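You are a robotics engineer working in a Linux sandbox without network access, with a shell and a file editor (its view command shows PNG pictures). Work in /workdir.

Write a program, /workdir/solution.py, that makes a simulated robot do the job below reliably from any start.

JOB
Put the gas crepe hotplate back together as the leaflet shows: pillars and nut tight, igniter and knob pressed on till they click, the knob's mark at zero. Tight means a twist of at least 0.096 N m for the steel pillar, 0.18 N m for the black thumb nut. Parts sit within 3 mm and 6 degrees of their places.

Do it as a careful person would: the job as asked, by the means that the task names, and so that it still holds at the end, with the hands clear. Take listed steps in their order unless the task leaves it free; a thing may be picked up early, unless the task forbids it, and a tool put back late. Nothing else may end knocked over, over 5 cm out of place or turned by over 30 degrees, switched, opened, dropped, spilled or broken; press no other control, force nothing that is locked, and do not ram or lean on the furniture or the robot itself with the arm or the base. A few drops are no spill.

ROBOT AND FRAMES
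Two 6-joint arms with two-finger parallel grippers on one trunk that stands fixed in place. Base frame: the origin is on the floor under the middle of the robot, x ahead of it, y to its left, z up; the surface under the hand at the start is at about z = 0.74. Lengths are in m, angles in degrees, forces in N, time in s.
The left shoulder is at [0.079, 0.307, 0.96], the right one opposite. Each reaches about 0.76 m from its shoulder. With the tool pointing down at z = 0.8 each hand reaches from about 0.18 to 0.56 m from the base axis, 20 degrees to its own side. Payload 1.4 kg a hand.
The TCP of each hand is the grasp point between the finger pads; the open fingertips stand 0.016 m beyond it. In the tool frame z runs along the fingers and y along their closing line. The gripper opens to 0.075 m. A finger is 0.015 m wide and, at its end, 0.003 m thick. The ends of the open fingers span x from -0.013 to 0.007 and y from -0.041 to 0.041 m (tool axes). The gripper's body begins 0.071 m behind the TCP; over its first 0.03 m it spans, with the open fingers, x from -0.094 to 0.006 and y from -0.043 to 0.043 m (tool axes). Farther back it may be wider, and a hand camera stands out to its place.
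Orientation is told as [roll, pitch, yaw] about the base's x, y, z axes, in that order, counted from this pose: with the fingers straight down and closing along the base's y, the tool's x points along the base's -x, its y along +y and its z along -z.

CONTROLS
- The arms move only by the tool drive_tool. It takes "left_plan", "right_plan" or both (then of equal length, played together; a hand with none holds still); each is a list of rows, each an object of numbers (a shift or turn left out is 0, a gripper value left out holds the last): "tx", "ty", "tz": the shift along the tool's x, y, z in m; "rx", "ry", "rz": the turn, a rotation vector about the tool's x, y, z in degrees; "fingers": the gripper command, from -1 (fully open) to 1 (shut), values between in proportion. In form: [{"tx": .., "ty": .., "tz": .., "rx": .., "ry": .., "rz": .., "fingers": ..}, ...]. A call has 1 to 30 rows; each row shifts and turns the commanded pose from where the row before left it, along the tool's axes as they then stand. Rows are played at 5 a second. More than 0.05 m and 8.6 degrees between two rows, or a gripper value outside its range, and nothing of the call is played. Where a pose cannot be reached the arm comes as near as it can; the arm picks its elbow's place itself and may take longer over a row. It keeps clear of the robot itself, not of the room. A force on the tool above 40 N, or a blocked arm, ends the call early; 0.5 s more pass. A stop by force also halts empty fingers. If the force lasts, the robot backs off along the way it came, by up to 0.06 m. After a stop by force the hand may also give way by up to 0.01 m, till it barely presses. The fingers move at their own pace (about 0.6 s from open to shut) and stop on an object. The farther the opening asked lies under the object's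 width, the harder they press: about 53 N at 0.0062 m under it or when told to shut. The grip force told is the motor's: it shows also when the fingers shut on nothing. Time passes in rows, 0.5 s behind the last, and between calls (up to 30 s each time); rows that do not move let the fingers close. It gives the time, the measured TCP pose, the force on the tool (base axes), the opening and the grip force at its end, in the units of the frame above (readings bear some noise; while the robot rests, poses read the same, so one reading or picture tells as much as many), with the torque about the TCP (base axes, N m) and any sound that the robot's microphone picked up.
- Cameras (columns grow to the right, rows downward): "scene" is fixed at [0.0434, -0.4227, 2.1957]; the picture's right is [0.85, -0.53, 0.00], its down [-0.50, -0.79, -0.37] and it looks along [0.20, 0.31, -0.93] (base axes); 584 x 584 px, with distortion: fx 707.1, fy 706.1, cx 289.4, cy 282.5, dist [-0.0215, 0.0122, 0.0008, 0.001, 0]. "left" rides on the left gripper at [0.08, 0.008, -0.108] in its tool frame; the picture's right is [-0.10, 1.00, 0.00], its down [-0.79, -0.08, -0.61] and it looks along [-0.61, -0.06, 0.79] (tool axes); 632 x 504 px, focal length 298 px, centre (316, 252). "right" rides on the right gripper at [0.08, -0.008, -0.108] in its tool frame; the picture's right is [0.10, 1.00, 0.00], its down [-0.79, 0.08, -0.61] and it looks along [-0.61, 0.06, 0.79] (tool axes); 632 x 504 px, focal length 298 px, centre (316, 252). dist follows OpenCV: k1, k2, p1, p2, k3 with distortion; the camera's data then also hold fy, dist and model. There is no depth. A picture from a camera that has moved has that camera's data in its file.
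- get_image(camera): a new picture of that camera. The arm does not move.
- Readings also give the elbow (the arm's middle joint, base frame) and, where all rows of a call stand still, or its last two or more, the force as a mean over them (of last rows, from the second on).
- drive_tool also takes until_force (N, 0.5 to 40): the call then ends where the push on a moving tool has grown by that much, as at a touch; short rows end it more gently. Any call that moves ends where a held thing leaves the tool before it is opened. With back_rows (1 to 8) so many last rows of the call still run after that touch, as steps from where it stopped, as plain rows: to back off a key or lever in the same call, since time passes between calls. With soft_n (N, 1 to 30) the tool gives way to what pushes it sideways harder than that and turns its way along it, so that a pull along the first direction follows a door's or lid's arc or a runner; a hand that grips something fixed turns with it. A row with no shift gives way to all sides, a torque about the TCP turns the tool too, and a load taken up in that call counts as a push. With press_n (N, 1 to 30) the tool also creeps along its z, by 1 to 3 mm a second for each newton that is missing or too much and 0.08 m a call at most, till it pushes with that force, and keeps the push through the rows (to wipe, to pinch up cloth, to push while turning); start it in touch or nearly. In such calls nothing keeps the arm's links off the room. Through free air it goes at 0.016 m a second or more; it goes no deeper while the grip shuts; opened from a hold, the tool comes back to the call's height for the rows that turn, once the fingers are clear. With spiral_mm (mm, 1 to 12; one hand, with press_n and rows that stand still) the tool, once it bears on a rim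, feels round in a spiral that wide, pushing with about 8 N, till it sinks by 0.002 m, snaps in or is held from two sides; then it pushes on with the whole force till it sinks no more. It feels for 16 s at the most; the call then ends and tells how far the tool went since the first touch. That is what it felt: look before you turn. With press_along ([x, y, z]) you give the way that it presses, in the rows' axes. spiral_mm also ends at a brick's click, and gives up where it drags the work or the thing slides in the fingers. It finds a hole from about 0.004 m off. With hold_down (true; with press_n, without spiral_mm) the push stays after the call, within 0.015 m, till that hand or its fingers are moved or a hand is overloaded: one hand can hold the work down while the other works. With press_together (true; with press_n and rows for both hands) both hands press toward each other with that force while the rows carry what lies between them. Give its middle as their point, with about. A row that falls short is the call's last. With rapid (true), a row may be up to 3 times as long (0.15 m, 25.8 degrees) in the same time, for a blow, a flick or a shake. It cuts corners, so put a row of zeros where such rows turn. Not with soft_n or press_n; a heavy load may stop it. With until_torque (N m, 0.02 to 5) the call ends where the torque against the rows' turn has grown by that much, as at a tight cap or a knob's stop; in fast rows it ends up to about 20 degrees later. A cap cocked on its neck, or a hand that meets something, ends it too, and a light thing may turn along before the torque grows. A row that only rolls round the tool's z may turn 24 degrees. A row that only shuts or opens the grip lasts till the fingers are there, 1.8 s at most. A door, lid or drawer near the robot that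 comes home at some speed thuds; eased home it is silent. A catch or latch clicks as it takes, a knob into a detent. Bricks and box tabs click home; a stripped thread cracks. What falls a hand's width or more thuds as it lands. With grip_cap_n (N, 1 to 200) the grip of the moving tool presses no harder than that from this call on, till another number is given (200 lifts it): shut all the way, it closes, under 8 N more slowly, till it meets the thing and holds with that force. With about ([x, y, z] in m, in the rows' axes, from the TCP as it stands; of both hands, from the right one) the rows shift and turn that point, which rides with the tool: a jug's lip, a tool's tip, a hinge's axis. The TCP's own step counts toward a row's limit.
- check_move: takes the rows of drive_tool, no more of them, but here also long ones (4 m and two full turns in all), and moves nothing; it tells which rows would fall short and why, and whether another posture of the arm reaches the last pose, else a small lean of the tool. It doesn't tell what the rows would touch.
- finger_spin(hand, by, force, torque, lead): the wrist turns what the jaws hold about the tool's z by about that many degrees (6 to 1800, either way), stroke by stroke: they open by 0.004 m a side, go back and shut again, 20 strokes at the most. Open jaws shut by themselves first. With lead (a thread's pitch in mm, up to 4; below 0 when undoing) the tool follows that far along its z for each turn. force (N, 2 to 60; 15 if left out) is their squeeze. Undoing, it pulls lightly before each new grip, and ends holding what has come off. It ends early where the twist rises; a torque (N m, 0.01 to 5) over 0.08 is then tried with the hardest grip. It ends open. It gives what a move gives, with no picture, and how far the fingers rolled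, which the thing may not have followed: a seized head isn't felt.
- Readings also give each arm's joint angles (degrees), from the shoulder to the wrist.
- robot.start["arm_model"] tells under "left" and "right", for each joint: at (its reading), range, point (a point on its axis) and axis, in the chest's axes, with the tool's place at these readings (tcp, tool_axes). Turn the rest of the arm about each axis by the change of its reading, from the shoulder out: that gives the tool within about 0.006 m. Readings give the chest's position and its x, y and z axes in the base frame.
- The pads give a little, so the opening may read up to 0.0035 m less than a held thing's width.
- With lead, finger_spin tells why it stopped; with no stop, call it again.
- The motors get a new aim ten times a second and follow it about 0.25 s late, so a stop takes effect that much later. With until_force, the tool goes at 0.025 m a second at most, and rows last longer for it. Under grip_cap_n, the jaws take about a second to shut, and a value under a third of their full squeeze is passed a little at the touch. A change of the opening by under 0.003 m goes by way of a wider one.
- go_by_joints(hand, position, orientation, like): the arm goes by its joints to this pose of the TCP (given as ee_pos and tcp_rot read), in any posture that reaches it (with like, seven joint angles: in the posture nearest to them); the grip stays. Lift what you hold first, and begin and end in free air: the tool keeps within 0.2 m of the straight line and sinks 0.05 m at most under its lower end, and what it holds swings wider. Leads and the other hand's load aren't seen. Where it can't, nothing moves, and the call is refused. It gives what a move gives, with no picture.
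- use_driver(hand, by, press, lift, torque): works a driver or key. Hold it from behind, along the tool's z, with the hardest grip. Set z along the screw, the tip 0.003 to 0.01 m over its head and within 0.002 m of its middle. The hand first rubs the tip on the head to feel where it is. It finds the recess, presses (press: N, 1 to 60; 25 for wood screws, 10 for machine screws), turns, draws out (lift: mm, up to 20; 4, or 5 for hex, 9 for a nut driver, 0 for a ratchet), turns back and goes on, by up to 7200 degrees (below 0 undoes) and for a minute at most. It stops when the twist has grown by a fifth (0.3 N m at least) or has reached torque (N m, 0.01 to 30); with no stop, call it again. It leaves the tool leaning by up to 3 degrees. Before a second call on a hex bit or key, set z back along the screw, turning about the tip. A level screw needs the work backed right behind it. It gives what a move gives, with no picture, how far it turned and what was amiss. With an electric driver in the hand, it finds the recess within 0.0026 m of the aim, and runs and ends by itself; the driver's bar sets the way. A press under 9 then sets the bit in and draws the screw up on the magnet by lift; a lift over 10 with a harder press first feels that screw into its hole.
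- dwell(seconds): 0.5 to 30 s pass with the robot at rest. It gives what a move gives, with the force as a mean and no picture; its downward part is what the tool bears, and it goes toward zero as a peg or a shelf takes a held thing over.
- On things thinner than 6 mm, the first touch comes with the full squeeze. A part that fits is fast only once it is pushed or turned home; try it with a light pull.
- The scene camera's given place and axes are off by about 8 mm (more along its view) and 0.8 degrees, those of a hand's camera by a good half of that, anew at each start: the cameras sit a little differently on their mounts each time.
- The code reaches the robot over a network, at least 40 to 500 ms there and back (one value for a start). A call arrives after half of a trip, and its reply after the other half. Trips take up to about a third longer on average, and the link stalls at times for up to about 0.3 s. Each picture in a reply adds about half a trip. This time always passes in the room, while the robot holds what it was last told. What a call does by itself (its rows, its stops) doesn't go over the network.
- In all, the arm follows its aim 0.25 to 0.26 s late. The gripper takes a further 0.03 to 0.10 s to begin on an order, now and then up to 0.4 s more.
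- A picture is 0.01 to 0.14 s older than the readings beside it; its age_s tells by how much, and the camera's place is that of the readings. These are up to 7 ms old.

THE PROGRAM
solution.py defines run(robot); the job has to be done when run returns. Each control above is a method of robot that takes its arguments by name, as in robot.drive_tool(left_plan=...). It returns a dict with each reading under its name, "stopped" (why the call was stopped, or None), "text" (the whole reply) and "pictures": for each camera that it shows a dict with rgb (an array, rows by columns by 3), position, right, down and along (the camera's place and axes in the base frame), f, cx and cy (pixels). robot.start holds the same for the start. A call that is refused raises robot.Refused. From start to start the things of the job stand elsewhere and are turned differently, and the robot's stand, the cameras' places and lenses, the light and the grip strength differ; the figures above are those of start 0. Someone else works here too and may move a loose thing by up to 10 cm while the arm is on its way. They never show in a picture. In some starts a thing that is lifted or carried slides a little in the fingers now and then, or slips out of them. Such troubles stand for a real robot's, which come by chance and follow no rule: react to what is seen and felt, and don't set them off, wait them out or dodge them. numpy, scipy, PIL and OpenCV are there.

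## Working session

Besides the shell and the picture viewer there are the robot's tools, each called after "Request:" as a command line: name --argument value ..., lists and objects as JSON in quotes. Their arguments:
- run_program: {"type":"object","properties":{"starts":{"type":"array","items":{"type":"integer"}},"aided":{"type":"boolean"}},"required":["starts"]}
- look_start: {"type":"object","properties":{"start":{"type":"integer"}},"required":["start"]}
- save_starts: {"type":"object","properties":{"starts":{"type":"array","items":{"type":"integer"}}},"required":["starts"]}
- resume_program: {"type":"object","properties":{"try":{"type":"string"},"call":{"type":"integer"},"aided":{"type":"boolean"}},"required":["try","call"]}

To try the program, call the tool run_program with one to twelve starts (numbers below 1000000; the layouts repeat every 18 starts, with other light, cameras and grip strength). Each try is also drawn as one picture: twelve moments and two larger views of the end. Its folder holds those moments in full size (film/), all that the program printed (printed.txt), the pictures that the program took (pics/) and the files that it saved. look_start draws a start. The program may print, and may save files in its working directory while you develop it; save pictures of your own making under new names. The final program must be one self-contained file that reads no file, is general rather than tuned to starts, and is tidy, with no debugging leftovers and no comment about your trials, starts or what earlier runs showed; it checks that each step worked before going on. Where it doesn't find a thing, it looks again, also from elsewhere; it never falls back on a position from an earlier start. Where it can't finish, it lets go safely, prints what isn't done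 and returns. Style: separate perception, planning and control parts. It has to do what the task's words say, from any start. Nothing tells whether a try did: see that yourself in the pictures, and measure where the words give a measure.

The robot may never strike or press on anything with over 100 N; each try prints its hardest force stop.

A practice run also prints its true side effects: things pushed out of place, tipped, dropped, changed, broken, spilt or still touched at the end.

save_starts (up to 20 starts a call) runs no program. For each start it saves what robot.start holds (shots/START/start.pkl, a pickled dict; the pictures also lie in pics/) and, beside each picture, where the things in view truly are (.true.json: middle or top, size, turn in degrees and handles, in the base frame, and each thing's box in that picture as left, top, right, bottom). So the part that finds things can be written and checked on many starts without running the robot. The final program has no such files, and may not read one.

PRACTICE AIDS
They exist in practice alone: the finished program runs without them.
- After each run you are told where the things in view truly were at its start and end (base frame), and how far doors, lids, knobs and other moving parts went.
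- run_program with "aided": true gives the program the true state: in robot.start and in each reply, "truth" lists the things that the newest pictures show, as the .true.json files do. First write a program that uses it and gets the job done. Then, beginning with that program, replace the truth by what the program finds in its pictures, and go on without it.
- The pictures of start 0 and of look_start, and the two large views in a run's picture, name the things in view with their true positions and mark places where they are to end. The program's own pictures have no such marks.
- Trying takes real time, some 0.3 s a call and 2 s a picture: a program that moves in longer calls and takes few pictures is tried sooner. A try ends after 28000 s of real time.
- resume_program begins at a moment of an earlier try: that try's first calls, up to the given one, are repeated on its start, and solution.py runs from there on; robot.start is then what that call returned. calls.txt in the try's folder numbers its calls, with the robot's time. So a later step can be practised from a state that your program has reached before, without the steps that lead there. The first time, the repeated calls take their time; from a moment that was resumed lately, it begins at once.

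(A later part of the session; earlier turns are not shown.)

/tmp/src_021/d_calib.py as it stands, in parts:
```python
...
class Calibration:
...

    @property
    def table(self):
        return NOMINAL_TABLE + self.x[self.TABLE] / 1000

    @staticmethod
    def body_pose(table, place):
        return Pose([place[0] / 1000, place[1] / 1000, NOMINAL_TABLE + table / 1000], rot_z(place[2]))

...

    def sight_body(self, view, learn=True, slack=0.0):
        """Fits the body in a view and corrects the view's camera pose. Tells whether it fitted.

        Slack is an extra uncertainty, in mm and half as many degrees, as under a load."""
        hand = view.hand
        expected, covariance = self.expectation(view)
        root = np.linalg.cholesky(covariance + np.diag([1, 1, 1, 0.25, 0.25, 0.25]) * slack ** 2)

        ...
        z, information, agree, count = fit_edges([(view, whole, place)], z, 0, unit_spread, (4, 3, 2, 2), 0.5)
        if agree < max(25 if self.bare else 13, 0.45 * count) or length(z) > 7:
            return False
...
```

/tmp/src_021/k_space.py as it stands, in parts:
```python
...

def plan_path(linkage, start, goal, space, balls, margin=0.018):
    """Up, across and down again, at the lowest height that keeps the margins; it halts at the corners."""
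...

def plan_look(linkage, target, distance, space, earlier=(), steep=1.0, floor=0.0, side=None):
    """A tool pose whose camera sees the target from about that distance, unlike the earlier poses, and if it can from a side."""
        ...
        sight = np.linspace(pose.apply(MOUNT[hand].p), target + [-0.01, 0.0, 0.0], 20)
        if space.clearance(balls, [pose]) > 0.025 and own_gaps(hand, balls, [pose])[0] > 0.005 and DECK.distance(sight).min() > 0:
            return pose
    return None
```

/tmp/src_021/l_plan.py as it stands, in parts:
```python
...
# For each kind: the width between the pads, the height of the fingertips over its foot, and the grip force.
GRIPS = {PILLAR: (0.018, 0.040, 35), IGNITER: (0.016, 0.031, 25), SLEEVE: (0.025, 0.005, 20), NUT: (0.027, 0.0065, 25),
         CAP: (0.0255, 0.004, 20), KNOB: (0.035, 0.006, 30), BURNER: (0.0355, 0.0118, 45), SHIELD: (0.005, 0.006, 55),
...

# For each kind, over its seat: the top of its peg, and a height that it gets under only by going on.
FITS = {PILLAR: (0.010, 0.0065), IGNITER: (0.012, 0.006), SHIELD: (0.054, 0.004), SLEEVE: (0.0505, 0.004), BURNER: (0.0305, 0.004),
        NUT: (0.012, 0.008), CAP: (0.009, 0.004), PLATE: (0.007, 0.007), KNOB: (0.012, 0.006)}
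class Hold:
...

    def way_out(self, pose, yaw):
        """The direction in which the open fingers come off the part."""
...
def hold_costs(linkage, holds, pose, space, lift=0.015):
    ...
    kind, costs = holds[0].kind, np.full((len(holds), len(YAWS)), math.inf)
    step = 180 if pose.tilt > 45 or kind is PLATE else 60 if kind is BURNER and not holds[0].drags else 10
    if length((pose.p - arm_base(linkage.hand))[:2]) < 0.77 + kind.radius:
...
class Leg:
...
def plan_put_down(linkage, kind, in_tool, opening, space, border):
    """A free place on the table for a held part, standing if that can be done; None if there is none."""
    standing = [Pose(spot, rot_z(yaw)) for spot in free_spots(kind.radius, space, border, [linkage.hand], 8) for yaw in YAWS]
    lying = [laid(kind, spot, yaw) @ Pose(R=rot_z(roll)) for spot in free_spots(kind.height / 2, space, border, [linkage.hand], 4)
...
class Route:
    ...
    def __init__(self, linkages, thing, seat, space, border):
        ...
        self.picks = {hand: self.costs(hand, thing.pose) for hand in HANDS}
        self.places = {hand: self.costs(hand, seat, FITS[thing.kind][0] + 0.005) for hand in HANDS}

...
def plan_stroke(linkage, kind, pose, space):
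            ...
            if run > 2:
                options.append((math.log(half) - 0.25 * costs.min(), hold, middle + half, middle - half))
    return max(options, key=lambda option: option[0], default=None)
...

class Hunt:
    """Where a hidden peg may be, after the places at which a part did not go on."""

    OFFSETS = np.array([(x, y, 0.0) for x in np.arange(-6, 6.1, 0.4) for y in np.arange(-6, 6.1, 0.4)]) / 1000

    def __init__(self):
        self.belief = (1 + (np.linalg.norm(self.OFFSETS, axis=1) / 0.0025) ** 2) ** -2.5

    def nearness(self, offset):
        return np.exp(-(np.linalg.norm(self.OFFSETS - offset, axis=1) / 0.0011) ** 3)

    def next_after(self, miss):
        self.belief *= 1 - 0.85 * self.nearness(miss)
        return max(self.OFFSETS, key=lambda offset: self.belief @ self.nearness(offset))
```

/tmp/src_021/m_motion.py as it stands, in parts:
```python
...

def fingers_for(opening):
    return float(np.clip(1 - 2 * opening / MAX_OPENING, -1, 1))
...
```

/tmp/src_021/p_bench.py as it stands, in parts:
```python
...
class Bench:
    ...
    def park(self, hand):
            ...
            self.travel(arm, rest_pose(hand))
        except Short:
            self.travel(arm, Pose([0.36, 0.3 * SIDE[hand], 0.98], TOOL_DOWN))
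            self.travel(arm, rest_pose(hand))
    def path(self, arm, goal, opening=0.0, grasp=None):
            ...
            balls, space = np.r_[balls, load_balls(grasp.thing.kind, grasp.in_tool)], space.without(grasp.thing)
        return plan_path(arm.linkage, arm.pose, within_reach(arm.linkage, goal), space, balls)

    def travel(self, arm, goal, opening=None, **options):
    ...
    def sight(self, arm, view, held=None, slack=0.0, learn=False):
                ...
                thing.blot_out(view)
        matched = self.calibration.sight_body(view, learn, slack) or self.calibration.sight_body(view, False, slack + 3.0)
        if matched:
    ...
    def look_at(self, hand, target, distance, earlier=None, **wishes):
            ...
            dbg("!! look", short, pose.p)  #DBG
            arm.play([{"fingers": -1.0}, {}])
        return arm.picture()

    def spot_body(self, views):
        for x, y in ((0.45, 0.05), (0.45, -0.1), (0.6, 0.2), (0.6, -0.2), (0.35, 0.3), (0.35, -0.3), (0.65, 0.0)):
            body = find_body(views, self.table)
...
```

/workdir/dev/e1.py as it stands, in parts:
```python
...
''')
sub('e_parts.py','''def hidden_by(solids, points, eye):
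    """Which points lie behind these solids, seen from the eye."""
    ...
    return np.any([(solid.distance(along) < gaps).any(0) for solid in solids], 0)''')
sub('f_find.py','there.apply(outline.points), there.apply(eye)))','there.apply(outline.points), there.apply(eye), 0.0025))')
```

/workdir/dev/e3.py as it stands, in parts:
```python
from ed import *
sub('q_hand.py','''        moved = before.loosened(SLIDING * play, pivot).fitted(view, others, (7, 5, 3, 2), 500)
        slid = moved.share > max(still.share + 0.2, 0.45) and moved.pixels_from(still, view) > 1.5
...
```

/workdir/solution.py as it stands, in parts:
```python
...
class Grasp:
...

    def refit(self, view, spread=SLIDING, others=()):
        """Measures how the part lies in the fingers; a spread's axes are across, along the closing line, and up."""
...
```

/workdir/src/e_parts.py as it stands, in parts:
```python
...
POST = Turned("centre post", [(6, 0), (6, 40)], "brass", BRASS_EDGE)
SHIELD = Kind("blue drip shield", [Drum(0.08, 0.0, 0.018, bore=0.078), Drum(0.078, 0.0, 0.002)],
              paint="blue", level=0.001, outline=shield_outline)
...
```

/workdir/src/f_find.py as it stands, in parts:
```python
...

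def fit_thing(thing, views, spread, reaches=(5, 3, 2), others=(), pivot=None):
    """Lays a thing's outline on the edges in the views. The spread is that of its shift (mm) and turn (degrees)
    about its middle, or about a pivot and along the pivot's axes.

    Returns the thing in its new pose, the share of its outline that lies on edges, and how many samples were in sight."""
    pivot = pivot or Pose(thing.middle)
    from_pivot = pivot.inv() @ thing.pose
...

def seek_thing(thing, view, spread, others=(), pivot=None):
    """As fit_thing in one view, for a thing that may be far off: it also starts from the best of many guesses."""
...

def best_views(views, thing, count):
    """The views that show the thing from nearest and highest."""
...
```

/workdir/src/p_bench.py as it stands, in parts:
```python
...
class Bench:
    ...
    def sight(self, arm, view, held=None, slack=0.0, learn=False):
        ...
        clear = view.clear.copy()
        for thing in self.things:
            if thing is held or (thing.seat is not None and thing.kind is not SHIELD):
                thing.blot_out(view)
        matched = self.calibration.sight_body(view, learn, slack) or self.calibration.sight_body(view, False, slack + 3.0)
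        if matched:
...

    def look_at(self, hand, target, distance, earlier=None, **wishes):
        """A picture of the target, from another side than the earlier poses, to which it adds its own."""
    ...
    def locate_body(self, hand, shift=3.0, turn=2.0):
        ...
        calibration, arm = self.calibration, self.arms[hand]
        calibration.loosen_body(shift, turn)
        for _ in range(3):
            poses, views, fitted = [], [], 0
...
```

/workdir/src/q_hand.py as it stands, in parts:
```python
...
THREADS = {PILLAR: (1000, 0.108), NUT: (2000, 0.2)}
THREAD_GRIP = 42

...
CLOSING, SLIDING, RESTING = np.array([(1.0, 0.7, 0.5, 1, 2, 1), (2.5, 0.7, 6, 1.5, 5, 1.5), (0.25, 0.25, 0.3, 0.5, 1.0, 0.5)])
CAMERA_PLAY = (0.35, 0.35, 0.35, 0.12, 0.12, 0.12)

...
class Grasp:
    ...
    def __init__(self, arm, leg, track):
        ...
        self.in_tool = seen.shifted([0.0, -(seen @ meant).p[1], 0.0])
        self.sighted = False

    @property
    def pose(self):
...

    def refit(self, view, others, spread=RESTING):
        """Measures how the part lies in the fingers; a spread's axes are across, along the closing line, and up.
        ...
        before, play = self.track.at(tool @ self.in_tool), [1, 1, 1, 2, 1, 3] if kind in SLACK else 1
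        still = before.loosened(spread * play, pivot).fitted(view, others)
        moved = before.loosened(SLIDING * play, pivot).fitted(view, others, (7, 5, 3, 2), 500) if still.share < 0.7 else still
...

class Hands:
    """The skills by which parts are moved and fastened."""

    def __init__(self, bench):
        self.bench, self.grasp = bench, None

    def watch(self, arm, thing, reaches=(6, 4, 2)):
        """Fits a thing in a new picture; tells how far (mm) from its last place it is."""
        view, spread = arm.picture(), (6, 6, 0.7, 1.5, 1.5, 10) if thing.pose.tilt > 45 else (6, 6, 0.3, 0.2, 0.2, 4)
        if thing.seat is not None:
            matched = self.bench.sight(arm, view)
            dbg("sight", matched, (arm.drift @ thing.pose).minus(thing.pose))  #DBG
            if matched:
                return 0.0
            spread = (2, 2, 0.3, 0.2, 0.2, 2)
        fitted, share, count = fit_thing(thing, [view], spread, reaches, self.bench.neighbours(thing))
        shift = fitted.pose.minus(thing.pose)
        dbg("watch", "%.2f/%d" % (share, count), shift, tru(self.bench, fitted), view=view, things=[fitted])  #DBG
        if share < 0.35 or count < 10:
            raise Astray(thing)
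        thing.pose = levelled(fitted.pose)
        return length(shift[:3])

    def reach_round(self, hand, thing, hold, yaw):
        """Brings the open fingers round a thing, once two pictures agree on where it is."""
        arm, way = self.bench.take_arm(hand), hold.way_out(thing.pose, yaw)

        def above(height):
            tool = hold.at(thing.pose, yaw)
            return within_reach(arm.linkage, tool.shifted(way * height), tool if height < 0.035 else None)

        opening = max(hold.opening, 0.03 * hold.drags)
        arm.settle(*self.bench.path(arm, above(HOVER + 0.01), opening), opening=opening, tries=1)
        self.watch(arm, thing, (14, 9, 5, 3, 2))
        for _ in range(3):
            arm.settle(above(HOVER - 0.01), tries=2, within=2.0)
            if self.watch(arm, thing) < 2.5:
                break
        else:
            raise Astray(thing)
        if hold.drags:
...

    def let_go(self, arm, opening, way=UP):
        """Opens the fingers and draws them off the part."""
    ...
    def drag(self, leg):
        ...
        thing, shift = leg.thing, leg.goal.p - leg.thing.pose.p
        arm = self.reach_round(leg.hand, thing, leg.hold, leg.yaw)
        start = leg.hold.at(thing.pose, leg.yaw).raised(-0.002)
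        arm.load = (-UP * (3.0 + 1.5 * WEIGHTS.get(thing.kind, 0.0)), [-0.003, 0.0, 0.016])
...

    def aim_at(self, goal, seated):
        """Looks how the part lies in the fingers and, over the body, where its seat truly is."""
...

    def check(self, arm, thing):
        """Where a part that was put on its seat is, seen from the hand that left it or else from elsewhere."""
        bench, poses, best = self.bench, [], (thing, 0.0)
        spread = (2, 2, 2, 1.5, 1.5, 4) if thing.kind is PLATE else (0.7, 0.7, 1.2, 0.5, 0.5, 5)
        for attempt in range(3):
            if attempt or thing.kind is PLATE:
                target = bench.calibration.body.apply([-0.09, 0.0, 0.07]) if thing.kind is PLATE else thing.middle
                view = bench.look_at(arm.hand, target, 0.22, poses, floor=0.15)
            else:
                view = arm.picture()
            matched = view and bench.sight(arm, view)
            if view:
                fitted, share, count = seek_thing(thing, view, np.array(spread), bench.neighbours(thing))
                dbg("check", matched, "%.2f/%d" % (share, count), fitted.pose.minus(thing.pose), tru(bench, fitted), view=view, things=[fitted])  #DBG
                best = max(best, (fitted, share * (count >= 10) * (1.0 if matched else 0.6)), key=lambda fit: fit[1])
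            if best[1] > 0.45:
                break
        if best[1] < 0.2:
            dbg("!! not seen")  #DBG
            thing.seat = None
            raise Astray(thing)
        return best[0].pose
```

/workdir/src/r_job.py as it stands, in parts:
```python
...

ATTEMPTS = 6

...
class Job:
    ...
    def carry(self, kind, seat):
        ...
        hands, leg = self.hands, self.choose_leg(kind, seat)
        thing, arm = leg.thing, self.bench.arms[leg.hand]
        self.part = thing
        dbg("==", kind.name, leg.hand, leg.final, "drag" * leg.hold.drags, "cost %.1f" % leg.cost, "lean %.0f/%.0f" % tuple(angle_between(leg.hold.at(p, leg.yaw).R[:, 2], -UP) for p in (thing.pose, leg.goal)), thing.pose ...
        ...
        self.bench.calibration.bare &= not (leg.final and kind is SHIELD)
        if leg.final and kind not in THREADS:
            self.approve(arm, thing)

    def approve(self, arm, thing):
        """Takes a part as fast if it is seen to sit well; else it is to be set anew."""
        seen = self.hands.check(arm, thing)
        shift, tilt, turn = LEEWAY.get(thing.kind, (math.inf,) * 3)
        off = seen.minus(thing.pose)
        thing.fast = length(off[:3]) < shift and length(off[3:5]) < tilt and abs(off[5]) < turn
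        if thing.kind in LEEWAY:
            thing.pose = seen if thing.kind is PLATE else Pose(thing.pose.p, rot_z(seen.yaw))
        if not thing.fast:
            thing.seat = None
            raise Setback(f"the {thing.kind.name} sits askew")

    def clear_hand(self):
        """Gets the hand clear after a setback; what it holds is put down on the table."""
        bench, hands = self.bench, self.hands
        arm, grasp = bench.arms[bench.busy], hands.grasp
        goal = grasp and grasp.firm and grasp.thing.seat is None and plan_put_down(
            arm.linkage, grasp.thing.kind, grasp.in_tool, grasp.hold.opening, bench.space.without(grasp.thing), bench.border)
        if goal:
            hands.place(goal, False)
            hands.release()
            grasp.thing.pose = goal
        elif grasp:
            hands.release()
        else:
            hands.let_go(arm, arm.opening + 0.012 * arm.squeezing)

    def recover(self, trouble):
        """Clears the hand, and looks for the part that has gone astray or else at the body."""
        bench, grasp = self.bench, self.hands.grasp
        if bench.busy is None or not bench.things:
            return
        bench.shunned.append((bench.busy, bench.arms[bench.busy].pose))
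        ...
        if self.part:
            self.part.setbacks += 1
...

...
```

```bash
cd /workdir/dev; cat > e4.py <<'E'
from ed import *
# ---- paths
cut('k_space.py','def plan_path(','def plan_look(','''def stays_clear(space, balls, poses):
    """Whether the later poses come no nearer to any thing than the first one is, or than is safe."""
    gaps = space.gaps(balls, poses)[0]
    return gaps.min() > min(gaps[0], 0.006) - 0.003


def plan_path(linkage, start, goal, space, balls, margin=0.018):
    """Up, across and down again, at the lowest height that keeps the margins; it halts at the corners. None if there is no way."""
    best, best_room = None, -math.inf
    for height in min(start.p[2], goal.p[2]) + np.arange(0, 0.3, 0.015):
        up, down = column(linkage, start, height), column(linkage, goal, height)
        if not stays_clear(space, balls, [goal] + down):
            break
        for way in crossings(linkage, ([start] + up)[-1], ([goal] + down)[-1]):
            poses = [pose for a, b in zip(way, way[1:]) for pose in between(linkage, a, b)]
            own, gap = own_gaps(linkage.hand, balls, poses), space.clearance(balls, poses)
            room = min(gap - margin, own.min() - min(own[0], own[-1], 0.0) + 0.003)
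            if room > best_room and gap > 0.004:
                best, best_room = up + up[-1:] + way[1:-1] + down[-1:] + down[::-1] + [goal], room
            if room >= 0:
                return best
    return best


''')
sub('k_space.py','''        if space.clearance(balls, [pose]) > 0.025 and own_gaps(hand, balls, [pose])[0] > 0.005 and DECK.distance(sight).min() > 0:
''','''        if (own_gaps(hand, balls, [pose])[0] > 0.005 and DECK.distance(sight).min() > 0 and space.clearance(balls, [pose]) > 0.025
                and space.clearance(balls, [pose] + column(linkage, pose, space.table + 0.2)) > 0.015):
''')
sub('p_bench.py','''        return plan_path(arm.linkage, arm.pose, within_reach(arm.linkage, goal), space, balls)
''','''        way = plan_path(arm.linkage, arm.pose, within_reach(arm.linkage, goal), space, balls)
        if way is None:
            raise Blocked(f"the {arm.hand} hand has no free way")
        return way
''')
sub('m_motion.py','''def fingers_for(''','''class Blocked(Setback):
    """No free way was found, and nothing has moved."""


def fingers_for(''')
sub('p_bench.py','''            arm.play([{"fingers": -1.0}, {}])
''','''            arm.play([{"fingers": -1.0}, {}])
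        except Blocked:
            dbg("!! look blocked", pose.p)  #DBG
            return None
''')
sub('p_bench.py','''        except Short:
            self.travel(arm, Pose([0.36''','''        except (Short, Blocked):
            self.travel(arm, Pose([0.36''')
# ---- sight
sub('p_bench.py','self.calibration.sight_body(view, False, slack + 3.0)','self.calibration.sight_body(view, False, slack, 4.0)')
sub('d_calib.py','''    def sight_body(self, view, learn=True, slack=0.0):''','''    def sight_body(self, view, learn=True, slack=0.0, nudge=0.0):''')
sub('d_calib.py','''        Slack is an extra uncertainty, in mm and half as many degrees, as under a load."""''','''        Slack allows for a load on the arm, and nudge for a shift of the body on the table; both are in mm."""''')
sub('d_calib.py','''np.diag([1, 1, 1, 0.25, 0.25, 0.25]) * slack ** 2)''','''np.diag([1, 1, 1, 0.1, 0.1, 0.1]) * slack ** 2 + np.diag([1, 1, 0.1, 0.005, 0.005, 0.15]) * nudge ** 2)''')
sub('d_calib.py','''        if agree < max(25 if self.bare else 13, 0.45 * count) or length(z) > 7:''','''        if agree < max(25 if self.bare or nudge else 13, 0.45 * count) or length(z) > 6:''')
# ---- plans
sub('l_plan.py','''        self.places = {hand: self.costs(hand, seat, FITS[thing.kind][0] + 0.005) for hand in HANDS}''','''        blindness = np.array([[hold.blindness] for hold in HOLDS[thing.kind]])
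        self.places = {hand: self.costs(hand, seat, FITS[thing.kind][0] + 0.005) + blindness for hand in HANDS}''')
sub('l_plan.py','''    def way_out(self''','''    @property
    def blindness(self):
        """The cost of seeing a small part from the side, where its distance is hard to tell."""
        slant = angle_between(self.tool.R @ -MOUNT["left"].p, -UP)
        return (max(slant - 64, 0) / 7.5) ** 2 if isinstance(self.kind, Turned) else 0.0

    def way_out(self''')
sub('l_plan.py','math.log(half) - 0.25 * costs.min()','math.log(half) - 0.25 * costs.min() - 0.06 * hold.blindness')
cut('l_plan.py','class Hunt:',None,'''class Hunt:
    """Where a hidden peg may be, given the covariance (square mm) of the aim and the places at which a part did not go on."""

    OFFSETS = np.array([(x, y, 0.0) for x in np.arange(-7, 7.1, 0.4) for y in np.arange(-7, 7.1, 0.4)]) / 1000

    def __init__(self, covariance):
        offsets = self.OFFSETS[:, :2] * 1000
        self.belief = (1 + (offsets @ np.linalg.inv(covariance) * offsets).sum(1) / 3) ** -2.5

    def nearness(self, offset):
        return np.exp(-(np.linalg.norm(self.OFFSETS - offset, axis=1) / 0.0011) ** 3)

    def next_after(self, miss):
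        self.belief *= 1 - 0.85 * self.nearness(miss)
        return max(self.OFFSETS, key=lambda offset: self.belief @ self.nearness(offset))
''')
cut('l_plan.py','GRIPS = {','# For each kind, over its seat','''GRIPS = {PILLAR: (0.018, 0.040, 42), IGNITER: (0.016, 0.031, 30), SLEEVE: (0.025, 0.005, 35), NUT: (0.027, 0.0065, 40),
         CAP: (0.0255, 0.004, 35), KNOB: (0.035, 0.006, 35), BURNER: (0.0355, 0.0118, 200), SHIELD: (0.005, 0.006, 200),
         PLATE: (0.005, None, 200), POST: (0.012, 0.022, 200)}

''')
sub('l_plan.py','SHIELD: (0.054, 0.004)','SHIELD: (0.054, 0.009)')
E
PYTHONPATH=. python3 e4.py; cat /tmp/tr_out.txt | tail -n +9 | cut -c1-110; grep -h " check " ../runs/02*/trace.txt | wc -l; cd ..; python3 - <<'E'
import re,glob,collections,numpy as np
D=collections.defaultdict(list)
for f in glob.glob('/workdir/runs/02*/trace.txt')+glob.glob('/workdir/runs/019*/trace.txt'):
    for l in open(f):
        m=re.match(r'\d+ (\d+)s == (.*?) (left|right) (True|False)',l)
        if m: k=m[2].split()[-1]
        m=re.search(r' check (\w+) ([\d.]+)/(\d+) \[(.*?)\] tru \[(.*?)\]',l)
        if m:
            t=np.array(m[5].split(),float)
            if np.abs(t).max()<5: D[k].append([m[1]=='True',float(m[2]),int(m[3]),t[2],float(m[4].split()[2])])
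for k,v in D.items():
    v=np.array(v); print(k,len(v),'matched %.2f'%v[:,0].mean(),'share',np.percentile(v[:,1],[0,10,50]).round(2),'count',np.percentile(v[:,2],[0,50]),'zerr',np.percentile(v[:,3],[0,10,50,90,100]).round(1))
E
```

```text
CAMERA_PLAY=(.7,.7,.7,.2,.2,.2)
low    107 old [1.4 1.  1.3] new [1.2 1.1 1.2] mean [0.2 0.1 0.3] tilt 1.4 0.9 >2.5: 13 9 share 0.71 sig 0.7 s
mid     42 old [1.9 1.4 1.7] new [1.4 1.3 1.3] mean [-0.1  0.2  0.2] tilt 3.1 1.8 >2.5: 9 8 share 0.71 sig 1.1
high    30 old [2.4 1.6 1.8] new [1.7 1.6 1.2] mean [-0.2  0.3  0.2] tilt 1.9 1.9 >2.5: 12 9 share 0.70 sig 1.
z=1.5 zfar=5
183
pillar 42 matched 0.98 share [0.52 0.56 0.66] count [45. 67.] zerr [-2.1 -0.3  0.4  1.1  1.6]
igniter 13 matched 1.00 share [0.77 0.81 0.89] count [32. 52.] zerr [-0.8 -0.1  0.6  1.2  1.4]
shield 13 matched 1.00 share [0.74 0.76 0.89] count [55. 75.] zerr [0.2 0.3 0.6 0.7 0.8]
sleeve 12 matched 1.00 share [0.55 0.73 0.89] count [22. 42.] zerr [-0.8 -0.3  0.4  0.6  0.6]
burner 18 matched 1.00 share [0.22 0.25 0.53] count [208. 244.] zerr [-0.2  0.1  0.3  1.   1.5]
nut 10 matched 1.00 share [0.59 0.62 0.66] count [40. 40.] zerr [-0.8 -0.7 -0.5 -0.3 -0.3]
cap 53 matched 0.98 share [0.15 0.76 0.88] count [25. 54.] zerr [-1.6 -1.  -0.3  0.8  2.2]
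plate 18 matched 1.00 share [0.53 0.62 0.82] count [ 87.  104.5] zerr [-0.2 -0.1  0.4  1.   1.7]
knob 3 matched 0.67 share [0.57 0.57 0.59] count [43. 57.] zerr [-1.1 -0.9 -0.3  0.3  0.4]
```

```bash
cd /workdir/dev; cat > z6.py <<'E'
from load import load
import glob,sys,re
for d in sorted(sum((glob.glob('/workdir/runs/%s*'%r) for r in sys.argv[1:]),[])):
    if 'thumb nut' not in open(d+'/trace.txt').read(): continue
    o=[];by=None
    for n,name,kw,r,t in load(d.split('/')[-1],False):
        T={t['name']:t for t in r.get('truth',[])}
        if 'hotplate body' in T: by=T['hotplate body']['yaw']
        if 'star burner' in T and abs(T['star burner']['foot_top_z'][0]-.8035)<.002:
            y=round((T['star burner']['yaw']-by+30)%60-30)
            if not o or o[-1]!=y: o.append(y)
    print(d.split('/')[-1][9:],o,end='; ')
E
python3 z6.py 018 019 02; echo; grep -h -A30 "== star" ../runs/02*/trace.txt | grep " check " | awk '$5<0.4' | cut -c1-60 | head -5; grep -l "check True 0.2[0-9]/2" ../runs/*/trace.txt; n=$(grep -m1 "== gas knob" ../runs/021_start135/trace.txt | cut -d' ' -f1); ./f.sh 135 $n 2000 "|watch|down|dab|lower|in hand|lifted|grip" 130 | head -24
```

```text
100 [9, 10, 9, 8, 10, 13, 14]; 101 [9, 10, 9]; 107 [0]; 113 [0, 1, 2, 3, 4]; 114 [-1]; 121 [-1]; 
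../runs/019_start113/trace.txt
../runs/019_start114/trace.txt
../runs/019_start121/trace.txt
904 2261s == gas knob left True cost 0.4 lean 0/0 [298.8 77.9 739.7] 
913 2287s !! the fingers do not get round a gas knob 
922 2301s body 3 3 [494.1 -25. 739.8] -0.24465762307704608 
922 2301s == gas knob left True cost 0.4 lean 0/0 [299.3 75.4 739.6] 
935 2333s sight False drift [0. 0. 0. 0. 0. 0.] part [-0.6 22.9 48.7 5.1 2.5 0.1] 
937 2338s !! the left arm stopped: stopped in row 4 (left hand): the force on the tool passed its limit at 40 N (the readings are 
944 2357s over [-0.8 0.3 4.1 -0.2 0.2 -0.3] q [-14. 51.3 80.8 49.4 95. -93.4] 
955 2376s body 3 3 [493.6 -25.8 739.6] -4.013514786114342 
955 2376s == gas knob left True cost 0.8 lean 10/10 [480. 460. 739.8] 
968 2406s sight False drift [0. 0. 0. 0. 0. 0.] part [-1.7 -1.5 53.2 -0.9 -0. -0.6] 
971 2412s sight False drift [0. 0. 0. 0. 0. 0.] part [23.4 -33.6 36.4 -6.3 -7.8 1.2] 
974 2421s over [18.9 -27.3 29.4 -6.3 -4.1 1.2] q [45.3 38.6 86.4 43. 93.5 63.7] 
975 2423s !! the left arm stopped: stopped in row 4 (left hand): the force on the tool passed its limit at 40 N (the readings are 
981 2438s over [-0.2 0.8 3.6 0. -0.3 0.2] q [-15.9 56.6 71.4 58.4 90.5 -93.5] 
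991 2455s body 3 3 [494. -25.1 739.6] -4.14499765037499 
991 2455s == gas knob left True cost 0.4 lean 0/0 [480. 460. 739.6] 
1003 2487s sight True drift [0.3 0.9 0.3 -0. -0.1 0.1] part [-0.7 2.9 43.3 1.6 -2.3 0.4] 
1006 2493s sight True drift [1.6 0.8 0.8 -0.1 -0.2 0.2] part [14.7 -10.8 32.8 -2.2 -3. 0.2] 
1009 2502s over [13. -11. 31. -2.2 -3.3 -0.3] q [51.6 37.5 87.5 52.2 86.9 -101.6] 
1020 2533s !! the left arm stopped: stopped in row 6 (left hand): the force on the tool passed its limit at 40 N (the readings are
1020 2533s !! GIVE UP 
1020 2533s Traceback (most recent call last):Traceback (most recent call last):
  File "/workdir/dev/z6.py", line 4, in <module>
    if 'thumb nut' not in open(d+'/trace.txt').read(): continue
                          ~~~~^^^^^^^^^^^^^^^^
FileNotFoundError: [Errno 2] No such file or directory: '/workdir/runs/020_start125/trace.txt'
```

```bash
cd /workdir/dev; sed -i "s|if 'thumb nut' not in open|if not glob.glob(d+'/trace.txt') or 'thumb nut' not in open|" z6.py; python3 z6.py 021; echo; grep " strokes " ../runs/019_start113/trace.txt | tail -1; grep -A12 " strokes " ../runs/019_start113/trace.txt | tail -6 | cut -c1-100;  grep -A12 " strokes " ../runs/021_start128/trace.txt | tail -6 | cut -c1-100
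```

```text
127 [0, -1, 0]; 128 [0, 5, 7, 8, 11, 12, 14]; 131 [0]; 132 [-1]; 133 [-1, 0]; 135 [1, 0]; 139 []; 140 [0, -1, -2]; 141 [0, 1, 2, 3, 4]; 144 [0]; 
746 2012s strokes left 437.5 237.5 0.0 
771 2106s test 600 42 -0.01 idle 0.03 [-0.3 -0.1 -1.5 -0.2 -0.1  0.4] 27.0   z86 
776 2127s test 800 42 -0.01 idle 0.03 [-1.  -0.4 -1.7 -0.2 -0.1  0.6] 26.0   z86 
781 2148s test 1000 42 -0.00 idle 0.03 [-0.8 -0.6 -1.  -0.2 -0.1  0.6] 27.1   z85 
786 2168s test 1200 42 -0.04 idle 0.03 [-1.5 -0.8 -1.1 -0.4 -0.4  0.8] 26.2   z85 
791 2190s test 1400 42 0.01 idle 0.03 [-0.9 -0.8 -2.3 -0.3 -0.2  0.3] 27.3   z84 
796 2209s test 1600 42 0.00 idle 0.03 [-1.7 -1.6 -1.5 -0.3 -0.3  0.3] 25.9   z83 
610 1535s stroke 360 False 0.11 [ 1.8 -1.3  0.7 -0.2 -0.6  0.6] 26.7 40.1   z87 
612 1544s stroke 450 False 0.19 [ 1.9 -1.3  1.3  0.2 -0.7  0.7] 26.1 38.2   z87 
614 1553s stroke 540 False 0.09 [ 1.9 -1.2 -0.6  0.1 -0.4  0.5] 26.9 40.3   z86 
616 1564s stroke 630 False 0.11 [ 1.  -1.3 -0.9  0.3 -0.4  0.9] 25.9 38.8   z86 
618 1573s stroke 720 False 0.10 [ 1.  -1.4  0.9 -0.2 -0.6  0.9] 26.7 40.8   z86 
620 1582s stroke 810 False 0.20 [ 1.1 -1.2  0.5  0.1 -0.3  1.1] 25.7 41.3   z86 
```

```bash
cd /workdir/dev; cat > e5.py <<'E'
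from ed import *
sub('q_hand.py','CAMERA_PLAY = (0.35, 0.35, 0.35, 0.12, 0.12, 0.12)','CAMERA_PLAY = (0.55, 0.55, 0.55, 0.16, 0.16, 0.16)')
sub('q_hand.py','''        self.sighted = False

''','''        self.origin, self.sighted = self.thing.pose, False

''')
sub('q_hand.py','''    def refit(self''','''    def height_over(self, goal):
        return self.pose.p[2] - goal.p[2]

    def bear(self, force):
        """From the next move on, the arm carries the part's weight less this force."""
        self.arm.load = (UP * (WEIGHTS.get(self.thing.kind, 0.0) - force), self.in_tool.p)

    def creep(self, goal, heights, **options):
        """Moves the part through these heights over the goal. Returns the height at which it ends."""
        self.arm.creep(*[self.tool_for(goal.raised(height)) for height in heights], **options)
        return self.height_over(goal)

    def press(self, goal, height, force):
        """Bears down on the part where it is. Returns the height at which it ends."""
        self.bear(force)
        try:
            return self.creep(goal, [height] * 4)
        finally:
            self.bear(0.0)

    def refit(self''')
sub('q_hand.py','''        still = before.loosened(spread * play, pivot)''','''        still = before.loosened(spread * play * (2 if kind is SHIELD and spread is CLOSING else 1), pivot)''')
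cut('q_hand.py','class Hands:','    def let_go(','''class Hands:
    """The skills by which parts are moved and fastened."""

    def __init__(self, bench):
        self.bench, self.grasp, self.focus = bench, None, None

    def watch(self, arm, thing, track=None):
        """Fits a thing in a new picture, going on from its track unless it has been moved. Returns the new track."""
        bench, view = self.bench, arm.picture()
        if thing.seat is not None and bench.sight(arm, view):
            dbg("sight True", (arm.drift @ thing.pose).minus(thing.pose))  #DBG
            return Track(thing.kind, thing.pose).loosened(CAMERA_PLAY)
        others, sag = bench.surroundings(thing, view), np.interp(reach_to(thing.pose.p), (0.5, 0.7), (1.5, 3.5))
        spread = (2, 2, 1, 0.5, 0.5, 2) if thing.seat is not None else (6, 6, sag, 1.5, 1.5, 10) if thing.pose.tilt > 45 else (6, 6, sag, 0.6, 0.6, 4)
        after = track and track.loosened(CAMERA_PLAY, arm.pose).fitted(view, others)
        if not after or after.share < 0.55:
            anew = Track(thing.kind, thing.pose).loosened(spread).fitted(view, others, (9, 5, 3, 2), 500)
            after = anew if not after or (anew.share > after.share + 0.2 and anew.agree > after.agree + 4) else after
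        dbg("watch", "%.2f/%d" % (after.share, after.count), after.pose.minus(thing.pose), tru(self.bench, after), view=view, things=[after])  #DBG
        if after.share < 0.33:
            raise Astray(thing)
        thing.pose = levelled(after.pose)
        return after.at(thing.pose)

    def reach_round(self, hand, thing, hold, yaw):
        """Brings the open fingers round a thing, once two pictures agree on where it is. Returns the arm and the thing's track."""
        bench, arm, way = self.bench, self.bench.take_arm(hand), hold.way_out(thing.pose, yaw)
        self.focus, planned = (hand, hold.at(thing.pose, yaw)), thing.middle

        def above(height):
            tool = hold.at(thing.pose, yaw)
            return within_reach(arm.linkage, tool.shifted(way * height), tool if height < 0.035 else None)

        opening = max(hold.opening, 0.03 * hold.drags)
        arm.settle(*bench.path(arm, above(HOVER + 0.025), opening), opening=opening, tries=1)
        track = self.watch(arm, thing)
        for _ in range(3):
            if length((thing.middle - planned)[:2]) > 0.012:
                raise Setback(f"a {thing.kind.name} has been moved")
            before = thing.middle
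            arm.settle(above(HOVER - 0.01), tries=2, within=2.0)
            track = self.watch(arm, thing, track)
            if length(thing.middle - before) < 0.004:
                break
        else:
            raise Astray(thing)
        if hold.drags:
            arm.grip(10)
        arm.settle(*[above(height) for height in np.linspace(HOVER - 0.018, 0.0, 5)], tries=3, shake=0.8, within=1.2)
        dbg("down", arm.pose.minus(above(0.0)), "q", arm.q)  #DBG
        if length(arm.pose.p - above(0.0).p) > 0.005:
            raise Setback(f"the fingers do not get round a {thing.kind.name}")
        return arm, track

    def centre(self, arm, leg, track):
        """A last look from between the open fingers, and a last small move if it calls for one."""
        thing, view = leg.thing, arm.picture()
        after = track.loosened(CAMERA_PLAY, arm.pose).fitted(view, self.bench.surroundings(thing, view))
        dbg("centre", "%.2f/%d" % (after.share, after.count), after.pose.minus(thing.pose), view=view, things=[after])  #DBG
        if after.share < 0.45:
            return track
        thing.pose = levelled(after.pose)
        if length(after.middle - track.middle) > 0.002:
            arm.settle(leg.hold.at(thing.pose, leg.yaw), tries=1, shake=0.6)
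        return after.at(thing.pose)

    def take_hold(self, leg):
        arm, track = self.reach_round(leg.hand, leg.thing, leg.hold, leg.yaw)
        grasp = self.grasp = Grasp(arm, leg, self.centre(arm, leg, track) if leg.thing.seat is None else track)
        arm.grip(leg.hold.force)
        dbg("grip", "%.1f" % (arm.opening * 1000), arm.reply[arm.hand + "_gripper_force"])  #DBG
        if not grasp.firm:
            raise Astray(leg.thing)
        return grasp, arm

    def pick(self, leg):
        thing, (grasp, arm) = leg.thing, self.take_hold(leg)
        view = arm.picture()
        grasp.refit(view, self.bench.surroundings(thing, view), CLOSING)
        thing.seat, start = None, arm.pose
        if thing.kind in WEIGHTS:
            for share in (0.5, 1.0):
                grasp.bear(WEIGHTS[thing.kind] * (1 - share))
                arm.move(start.raised(0.007 * share), shift=0.003, turn=0.7, rest=1)
        arm.move(*column(arm.linkage, start, start.p[2] + 0.03, 0.008), shift=0.01)
        dbg("lifted", arm.pose.minus(start.raised(0.03)), arm.reply[arm.hand + "_wrist_force"])  #DBG

''')
sub('q_hand.py','''        arm = self.reach_round(leg.hand, thing, leg.hold, leg.yaw)
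        start = leg.hold''','''        arm, _ = self.reach_round(leg.hand, thing, leg.hold, leg.yaw)
        start = leg.hold''')
cut('q_hand.py','    def aim_at(','    def check(','''    def turn_burner(self, leg):
        """Turns the burner on its post by one of its nozzles."""
        grasp, arm = self.take_hold(leg)
        start, end = arm.pose, leg.goal @ leg.thing.pose.inv() @ arm.pose
        arm.settle(*[start.blend(end, share) for share in np.linspace(0.2, 1, 5)], shake=0.6, within=1.5)
        dbg("turned burner", arm.pose.minus(end), end.minus(start))  #DBG
        self.let_go(arm, leg.hold.opening)

    def aim_at(self, goal, seated):
        """Looks where the seat truly is and how the part lies in the fingers. Returns the goal, and whether the part was well seen."""
        grasp, bench = self.grasp, self.bench
        if not grasp.firm:
            raise Astray(grasp.thing)
        view, grasp.thing.pose = grasp.arm.picture(), grasp.pose
        matched = seated and bench.sight(grasp.arm, view, grasp.thing, SLACK.get(grasp.thing.kind, 0.0))
        grasp.sighted, grasp.thing.pose = grasp.sighted or matched, grasp.pose
        seen = grasp.refit(view, bench.surroundings(grasp.thing, view))
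        if seated: dbg("sight", matched, "drift", (grasp.arm.drift @ goal).minus(goal), "part", grasp.pose.minus(goal), tru(bench, Thing(grasp.thing.kind, grasp.pose)))  #DBG
        if seated and grasp.thing.kind is CAP:
            if not bench.seated(BURNER): return goal, seen  #DBG
            grasp.thing.blot_out(view)
            nozzle = min(self.see_burner(view, 2.0).apply(NOZZLES), key=lambda point: length(point - goal.p))
            goal = Pose([*nozzle[:2], goal.p[2]], goal.R)
        return goal, seen

    def see_burner(self, view, turn):
        """The seated burner's pose in a view; it may have turned by about so many degrees."""
        burner = self.bench.seated(BURNER)
        seen = Track(BURNER, burner.pose).loosened((0.8, 0.8, 0.4, 0.3, 0.3, turn)).fitted(
            view, self.bench.neighbours(burner), (5, 3, 2), 200 * (turn > 2))
        dbg("burner", "%.2f/%d" % (seen.share, seen.count), seen.pose.minus(burner.pose), "yaw %.1f" % wrap(seen.pose.yaw - self.bench.calibration.body.yaw), tru(self.bench, seen), view=view, things=[seen])  #DBG
        if seen.share < 0.3:
            return burner.pose
        burner.pose = Pose(burner.pose.p, rot_z(seen.pose.yaw))
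        return seen.pose

    def lower(self, goal):
        """Lowers the part in stages over the goal, as far as it follows. Returns its height over the goal."""
        grasp, level = self.grasp, self.grasp.height_over(goal)
        while level > -0.004:
            aimed = level - 0.009
            level = grasp.creep(goal, np.linspace(level, aimed, 6)[1:])
            dbg("lower %.1f" % (aimed * 1000), grasp.pose.minus(goal), grasp.arm.sounds)  #DBG
            if level > aimed + 0.004:
                halted, level = level, grasp.press(goal, level, TOUCH)
                dbg("bear", grasp.pose.minus(goal), grasp.arm.sounds)  #DBG
                if level > halted - 0.0015:
                    break
        return level

    def feel_on(self, goal):
        """Lowers the part onto its peg; where it lands on top, it is dabbed about till it sinks. Tells whether it did."""
        grasp, (peg, enough) = self.grasp, FITS[self.grasp.thing.kind]
        hunt = Hunt(grasp.track.at(grasp.pose).foot_covariance + np.eye(2) * (1.0 if grasp.sighted else 2.0) ** 2)
        level, aim, lag = self.lower(goal), np.zeros(3), np.zeros(3)
        for _ in range(DABS):
            landed = (grasp.pose.p - goal.p) * [1, 1, 0]
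            if not enough <= level < peg + 0.007 or length(landed - aim) > 0.009:
                break
            lag += 0.5 * (landed - aim - lag)
            aim = hunt.next_after(landed) - lag
            trial = goal.shifted(aim)
            grasp.creep(trial, level + np.array([4, 6, 5, 5, 4, 3, 2, 1, 0, -1]) / 1000, shake=0.7)
            dbg("dab", aim[:2] * 1000, (aim + lag)[:2] * 1000, grasp.pose.minus(goal)[:3])  #DBG
            if grasp.press(trial, level, TOUCH) < level - 0.0015:
                level = self.lower(trial)
            dbg("  pressed", grasp.pose.minus(goal), grasp.arm.sounds)  #DBG
        return level < enough

    def lift_off(self, goal, height):
        """Raises the part from where it rests to this height over the goal; one that is stuck fast is let go."""
        grasp = self.grasp
        for pull in (0.0, 2.0, 5.0):
            grasp.bear(-pull)
            level = grasp.height_over(goal)
            level = grasp.creep(goal, [*np.arange(level, height, 0.004), max(level, height)], rest=1)
            grasp.bear(0.0)
            if level > height - 0.006:
                return
        self.release()
        raise Setback(f"a {grasp.thing.kind.name} is stuck")

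    def place(self, goal, seated):
        """Carries the held part over its goal and lowers it till it sits. Returns where the goal proved to be."""
        grasp, kind = self.grasp, self.grasp.thing.kind
        arm, peg = grasp.arm, FITS[kind][0] if seated else 0.0
        self.focus = arm.hand, grasp.tool_for(goal)
        arm.settle(*self.bench.path(arm, grasp.tool_for(goal.raised(peg + 0.026)), grasp=grasp), tries=1, shift=0.03)
        (goal, seen_high), arm.sounds = self.aim_at(goal, seated), ""
        for _ in range(2):
            arm.settle(within_reach(arm.linkage, grasp.tool_for(goal.raised(peg + 0.008))), tries=2, within=1.5)
            goal, seen_low = self.aim_at(goal, seated)
            if seated and not (seen_high or seen_low):
                raise Setback(f"a {kind.name} is not seen in the fingers")
            if seated and not grasp.sighted and not self.bench.body_checked and kind not in (PLATE, KNOB):
                raise Setback("the hotplate's body is not seen where it was")
            arm.settle(grasp.tool_for(goal.raised(peg + 0.004)), within=0.9, shake=0.9)
            dbg("over", grasp.pose.minus(goal), "q", arm.q)  #DBG
            if seated and length((grasp.pose.p - goal.p)[:2]) > 0.006:
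                break
            if self.feel_on(goal) if seated else self.lower(goal) < math.inf:
                grasp.thing.pose = grasp.pose
                return goal
            self.lift_off(goal, peg + 0.01)
        raise Setback(f"a {kind.name} does not go on")

    def click(self, goal):
        """Presses the held part home, ever harder, till it is heard to click."""
        grasp, arm = self.grasp, self.grasp.arm

        def clicked():
            return "snap" in arm.sounds or "click" in arm.sounds

        for force in (4, 6, 9, 12, 15, 19):
            if not clicked():
                grasp.press(goal, -0.002, force)
                dbg("press", force, grasp.pose.minus(goal), arm.sounds)  #DBG
        if not clicked():
            self.lift_off(goal, FITS[grasp.thing.kind][0] + 0.01)
            raise Setback(f"a {grasp.thing.kind.name} does not click home")

    def screw(self, thing, pause=math.inf):
        """Screws a part down stroke by stroke, till it resists the full twist at once or has made the turn at which to pause.

        Stops that come too early are the joints' own friction; then it takes more twist to stop a stroke. Returns the arm."""
        space, (needed, twist) = self.bench.space.without(thing), THREADS[thing.kind]
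        thing.pose = self.bench.calibration.body @ thing.seat.raised(0.0012)
        plans = {hand: plan_stroke(linkage, thing.kind, thing.pose, space) for hand, linkage in self.bench.linkages.items()}
        hand = max(HANDS, key=lambda hand: plans[hand][0] if plans[hand] else -math.inf)
        if not plans[hand]:
            raise Setback(f"a {thing.kind.name} cannot be turned")
        _, hold, first, last = plans[hand]
        dbg("strokes", hand, first, last, angle_between(hold.tool.R[:, 2], -UP))  #DBG
        arm, _ = self.reach_round(hand, thing, hold, first)
        stroke = [hold.at(thing.pose, yaw) for yaw in np.linspace(first, last, 2 + int((first - last) / 8.2))]
        arm.grip(THREAD_GRIP)
        resisted, doubts, limit = 0, 0, thing.screwed + 1.6 * needed
        while thing.screwed < limit and resisted < 8:
            if abs(arm.opening - hold.width) > 0.004:
                raise Astray(thing)
            stopped = arm.turn(*stroke[1:], torque=twist * 2 ** min(doubts // 2, 3))
            reached = int(np.argmin([length(vec_of(pose.R.T @ arm.pose.R)) for pose in stroke]))
            turned = reached * (first - last) / (len(stroke) - 1)
            thing.screwed += turned
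            doubts += stopped and thing.screwed < needed
            resisted = resisted * (turned < 20) + 1 if stopped else 0
            dbg("stroke", "%.0f" % thing.screwed, stopped, doubts, "%.2f" % arm.twist(thing.pose.p), arm.pose.minus(stroke[reached]), "%.1f" % (arm.opening * 1000), arm.reply[hand + "_gripper_force"], arm.sounds, tru(self.bench, thing)[-4:])  #DBG
            tight = thing.screwed > needed * 1.2 if doubts > 1 else thing.screwed > needed and resisted >= 2
            if tight or thing.screwed > pause:
                break
            firmer = 6 * max(0.0, 1 + (thing.screwed - needed) / 200)
            arm.regrip(*stroke[reached::-1], opening=hold.opening, force=THREAD_GRIP + firmer)
        self.let_go(arm, hold.opening)
        if thing.screwed >= limit:
            raise Setback(f"a {thing.kind.name} does not get tight")
        return arm

''')
cut('q_hand.py','    def check(',None,'''    def check(self, arm, thing):
        """Where a part that was put on its seat is, seen from the hand that left it or else from elsewhere."""
        bench, poses, best = self.bench, [], (thing, 0.0)
        spread = (2, 2, 2, 1.5, 1.5, 4) if thing.kind is PLATE else (0.7, 0.7, 2.0, 0.5, 0.5, 8)
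        for attempt in range(3):
            if attempt or thing.kind is PLATE:
                target = bench.calibration.body.apply([-0.09, 0.0, 0.07]) if thing.kind is PLATE else thing.middle
                view = bench.look_at(arm.hand, target, 0.22, poses, floor=0.15)
            else:
                view = arm.picture()
            if view:
                matched = bench.sight(arm, view)
                seen = Track(thing.kind, thing.pose).loosened(spread).fitted(view, bench.surroundings(thing, view), (7, 5, 3, 2), 400)
                dbg("check", matched, "%.2f/%d" % (seen.share, seen.count), seen.pose.minus(thing.pose), tru(bench, seen), view=view, things=[seen])  #DBG
                best = max(best, (seen, seen.share * (1.0 if matched else 0.7)), key=lambda fit: fit[1])
            if best[1] > 0.45:
                break
        if best[1] < 0.3:
            dbg("!! not seen")  #DBG
            thing.seat, thing.fast, thing.screwed = None, False, 0.0
            raise Astray(thing)
        return best[0].pose
''')
sub('q_hand.py','THREAD_GRIP = 42','THREAD_GRIP, TOUCH, DABS = 42, 2.0, 12')
sub('p_bench.py','''    def look_at(self''','''    def surroundings(self, thing, view):
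        """The neighbours of a thing; those that look like it are blotted out of the view."""
        others = self.neighbours(thing)
        for other in others:
            if other.kind is thing.kind:
                other.blot_out(view)
        return others

    def seated(self, kind):
        return next((thing for thing in self.things if thing.kind is kind and thing.seat is not None), None)

    def look_at(self''')
sub('p_bench.py','''            for thing in self.things:
                if thing.seat is not None:
                    thing.pose = calibration.body @ thing.seat
''','''            for thing, place in riders:
                thing.pose = calibration.body @ place
''')
sub('p_bench.py','''        calibration.loosen_body(shift, turn)
''','''        riders = [(thing, calibration.body.inv() @ thing.pose) for thing in self.things if thing.seat is not None]
        calibration.loosen_body(shift, turn)
''')
sub('e_parts.py','SHIELD = Kind(','NOZZLE = Turned("nozzle", [(12, 0), (12, 12)], "grey", HUE_EDGE)\nSHIELD = Kind(')
sub('l_plan.py','POST: (0.012, 0.022, 200)}','POST: (0.012, 0.022, 200), NOZZLE: (0.024, 0.004, 15)}')
sub('l_plan.py','class Hunt:','''def plan_burner_turn(linkages, burner, turn, space):
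    """The leg that turns the seated burner by so many degrees, held across one of its nozzles; None if there is no way."""
    legs = []
    for hand, point in itertools.product(HANDS, NOZZLES):
        spoke = Pose(point, rot_z(heading(point)))
        nozzle, goal = Thing(NOZZLE, burner.pose @ spoke), burner.pose @ Pose(R=rot_z(turn)) @ spoke
        nozzle.seat = burner.seat @ spoke
        costs = sum(hold_costs(linkages[hand], HOLDS[NOZZLE], pose, space.without(burner)) for pose in (nozzle.pose, goal))
        row, column = np.unravel_index(np.argmin(costs), costs.shape)
        legs.append(Leg(hand, nozzle, HOLDS[NOZZLE][row], YAWS[column], goal, costs[row, column]))
    return min((leg for leg in legs if np.isfinite(leg.cost)), key=lambda leg: leg.cost, default=None)


class Hunt:''')
sub('l_plan.py','step = 180 if pose.tilt > 45 or kind is PLATE else','step = 180 if pose.tilt > 45 or kind in (PLATE, NOZZLE) else')
sub('l_plan.py','free_spots(kind.radius, space, border, [linkage.hand], 8) for yaw in YAWS]','free_spots(kind.radius, space, border, [linkage.hand], 24) for yaw in YAWS]')
cut('f_find.py','def seek_thing(','def best_views(','')
sub('f_find.py','others=(), pivot=None):','others=()):')
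sub('f_find.py','''    about its middle, or about a pivot and along the pivot's axes.''','''    about its middle.''')
sub('f_find.py','pivot = pivot or Pose(thing.middle)','pivot = Pose(thing.middle)')
# ---- job
cut('r_job.py','    def approve(','    def draw_body_near','''    def approve(self, arm, thing):
        """Takes a part as fast if it is seen to sit well; else it is to be set anew, or to be screwed further."""
        seen = self.hands.check(arm, thing)
        shift, tilt, turn = LEEWAY.get(thing.kind, (5.0, math.inf, math.inf))
        off = seen.minus(thing.pose)
        thing.fast = length(off[:3]) < shift and length(off[3:5]) < tilt and abs(off[5]) < turn
        if thing.kind in THREADS:
            thing.fast = off[2] < 2.3 or thing.screwed > 1.5 * THREADS[thing.kind][0]
        elif not thing.fast:
            thing.pose, thing.seat = seen, None
        elif thing.kind in LEEWAY:
            thing.pose = seen if thing.kind is PLATE else Pose(thing.pose.p, rot_z(seen.yaw))
        if not thing.fast:
            raise Setback(f"the {thing.kind.name} sits askew")

    def clear_hand(self):
        """Gets the hand clear after a setback; what it holds is put down on the table."""
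        bench, hands = self.bench, self.hands
        arm, grasp = bench.arms[bench.busy], hands.grasp
        if grasp and grasp.firm and grasp.thing.seat is None:
            grasp.bear(0.0)
            space = bench.space.without(grasp.thing)
            goal = plan_put_down(arm.linkage, grasp.thing.kind, grasp.in_tool, grasp.hold.opening, space, bench.border) or grasp.origin
            hands.place(goal, False)
            hands.release()
            grasp.thing.pose = goal
        elif grasp:
            hands.release()
        else:
            hands.let_go(arm, arm.opening + 0.012 * arm.squeezing)

    def recover(self, trouble):
        """Clears the hand, and looks for the part that has gone astray or else at the body."""
        bench, hands, grasp = self.bench, self.hands, self.hands.grasp
        if bench.busy is None or not bench.things:
            return
        lost = grasp.thing if grasp and not grasp.firm else getattr(trouble, "thing", None)
        if hands.focus and (grasp or not lost):
            bench.shunned.append(hands.focus)
        if self.part:
            self.part.setbacks += 1
        hands.focus = None
        self.clear_hand()
        if lost not in bench.things or lost.seat is not None:
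            bench.locate_body(bench.busy)
        if lost in bench.things and lost.seat is not None:
            hands.check(bench.arms[bench.busy], lost)
        elif lost in bench.things:
            bench.things.remove(lost)
            bench.search(lost.kind, lost.middle).setbacks = lost.setbacks - 1

    def straighten_burner(self, arm):
        """The burner creeps round as the nut is turned; before that is tight, it is turned back."""
        bench, burner = self.bench, self.bench.seated(BURNER)
        if burner is None: return  #DBG
        for _ in range(3):
            view = arm.picture()
            bench.sight(arm, view)
            turn = (bench.calibration.body.yaw + burner.seat.yaw - self.hands.see_burner(view, 9.0).yaw + 30) % 60 - 30
            leg = abs(turn) > 2.5 and plan_burner_turn(bench.linkages, burner, turn, bench.space)
            if not leg:
                return
            dbg("== turn burner", leg.hand, turn, leg.cost)  #DBG
            self.hands.turn_burner(leg)
            arm, burner.pose = bench.arms[leg.hand], burner.pose @ Pose(R=rot_z(turn))

    def mount(self, kind, seat):
        """Brings a part of this kind to its seat and fastens it."""
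        bench, hands = self.bench, self.hands
        for _ in range(5):
            if not any(thing.seat is seat for thing in bench.things):
                self.carry(kind, seat)
        thing = next((thing for thing in bench.things if thing.seat is seat), None)
        if thing is None:
            raise Setback(f"a {kind.name} does not get to its seat")
        if kind is NUT and thing.screwed < NUT_PAUSE:
            self.straighten_burner(hands.screw(thing, NUT_PAUSE))
        if not thing.fast:
            arm = hands.screw(thing) if kind in THREADS else bench.arms[bench.busy]
            if kind in THREADS:
                thing.pose = bench.calibration.body @ seat
            self.approve(arm, thing)

''')
sub('r_job.py','''        if leg.final and kind not in THREADS:
            self.approve(arm, thing)
''','')
sub('r_job.py','thing, arm = leg.thing, self.bench.arms[leg.hand]\n        self.part = thing','thing = self.part = leg.thing')
sub('r_job.py','ATTEMPTS = 6','ATTEMPTS, NUT_PAUSE = 6, 1800')
E
PYTHONPATH=. python3 e5.py; cd ..; python3 dev/build.py rec.py exE.py mode.py; python3 dev/names.py | grep -v "^$" | head
```

```text
unused local n in rod
unused local s in cover_gripper
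unused local y in cover_gripper
unused local reaches in search_body
unused local loosest in search_body
unused local count in lathe_outline
unused local along in hidden_by
unused local gaps in hidden_by
unused local rods in handles_outline
unused local local in distance
```

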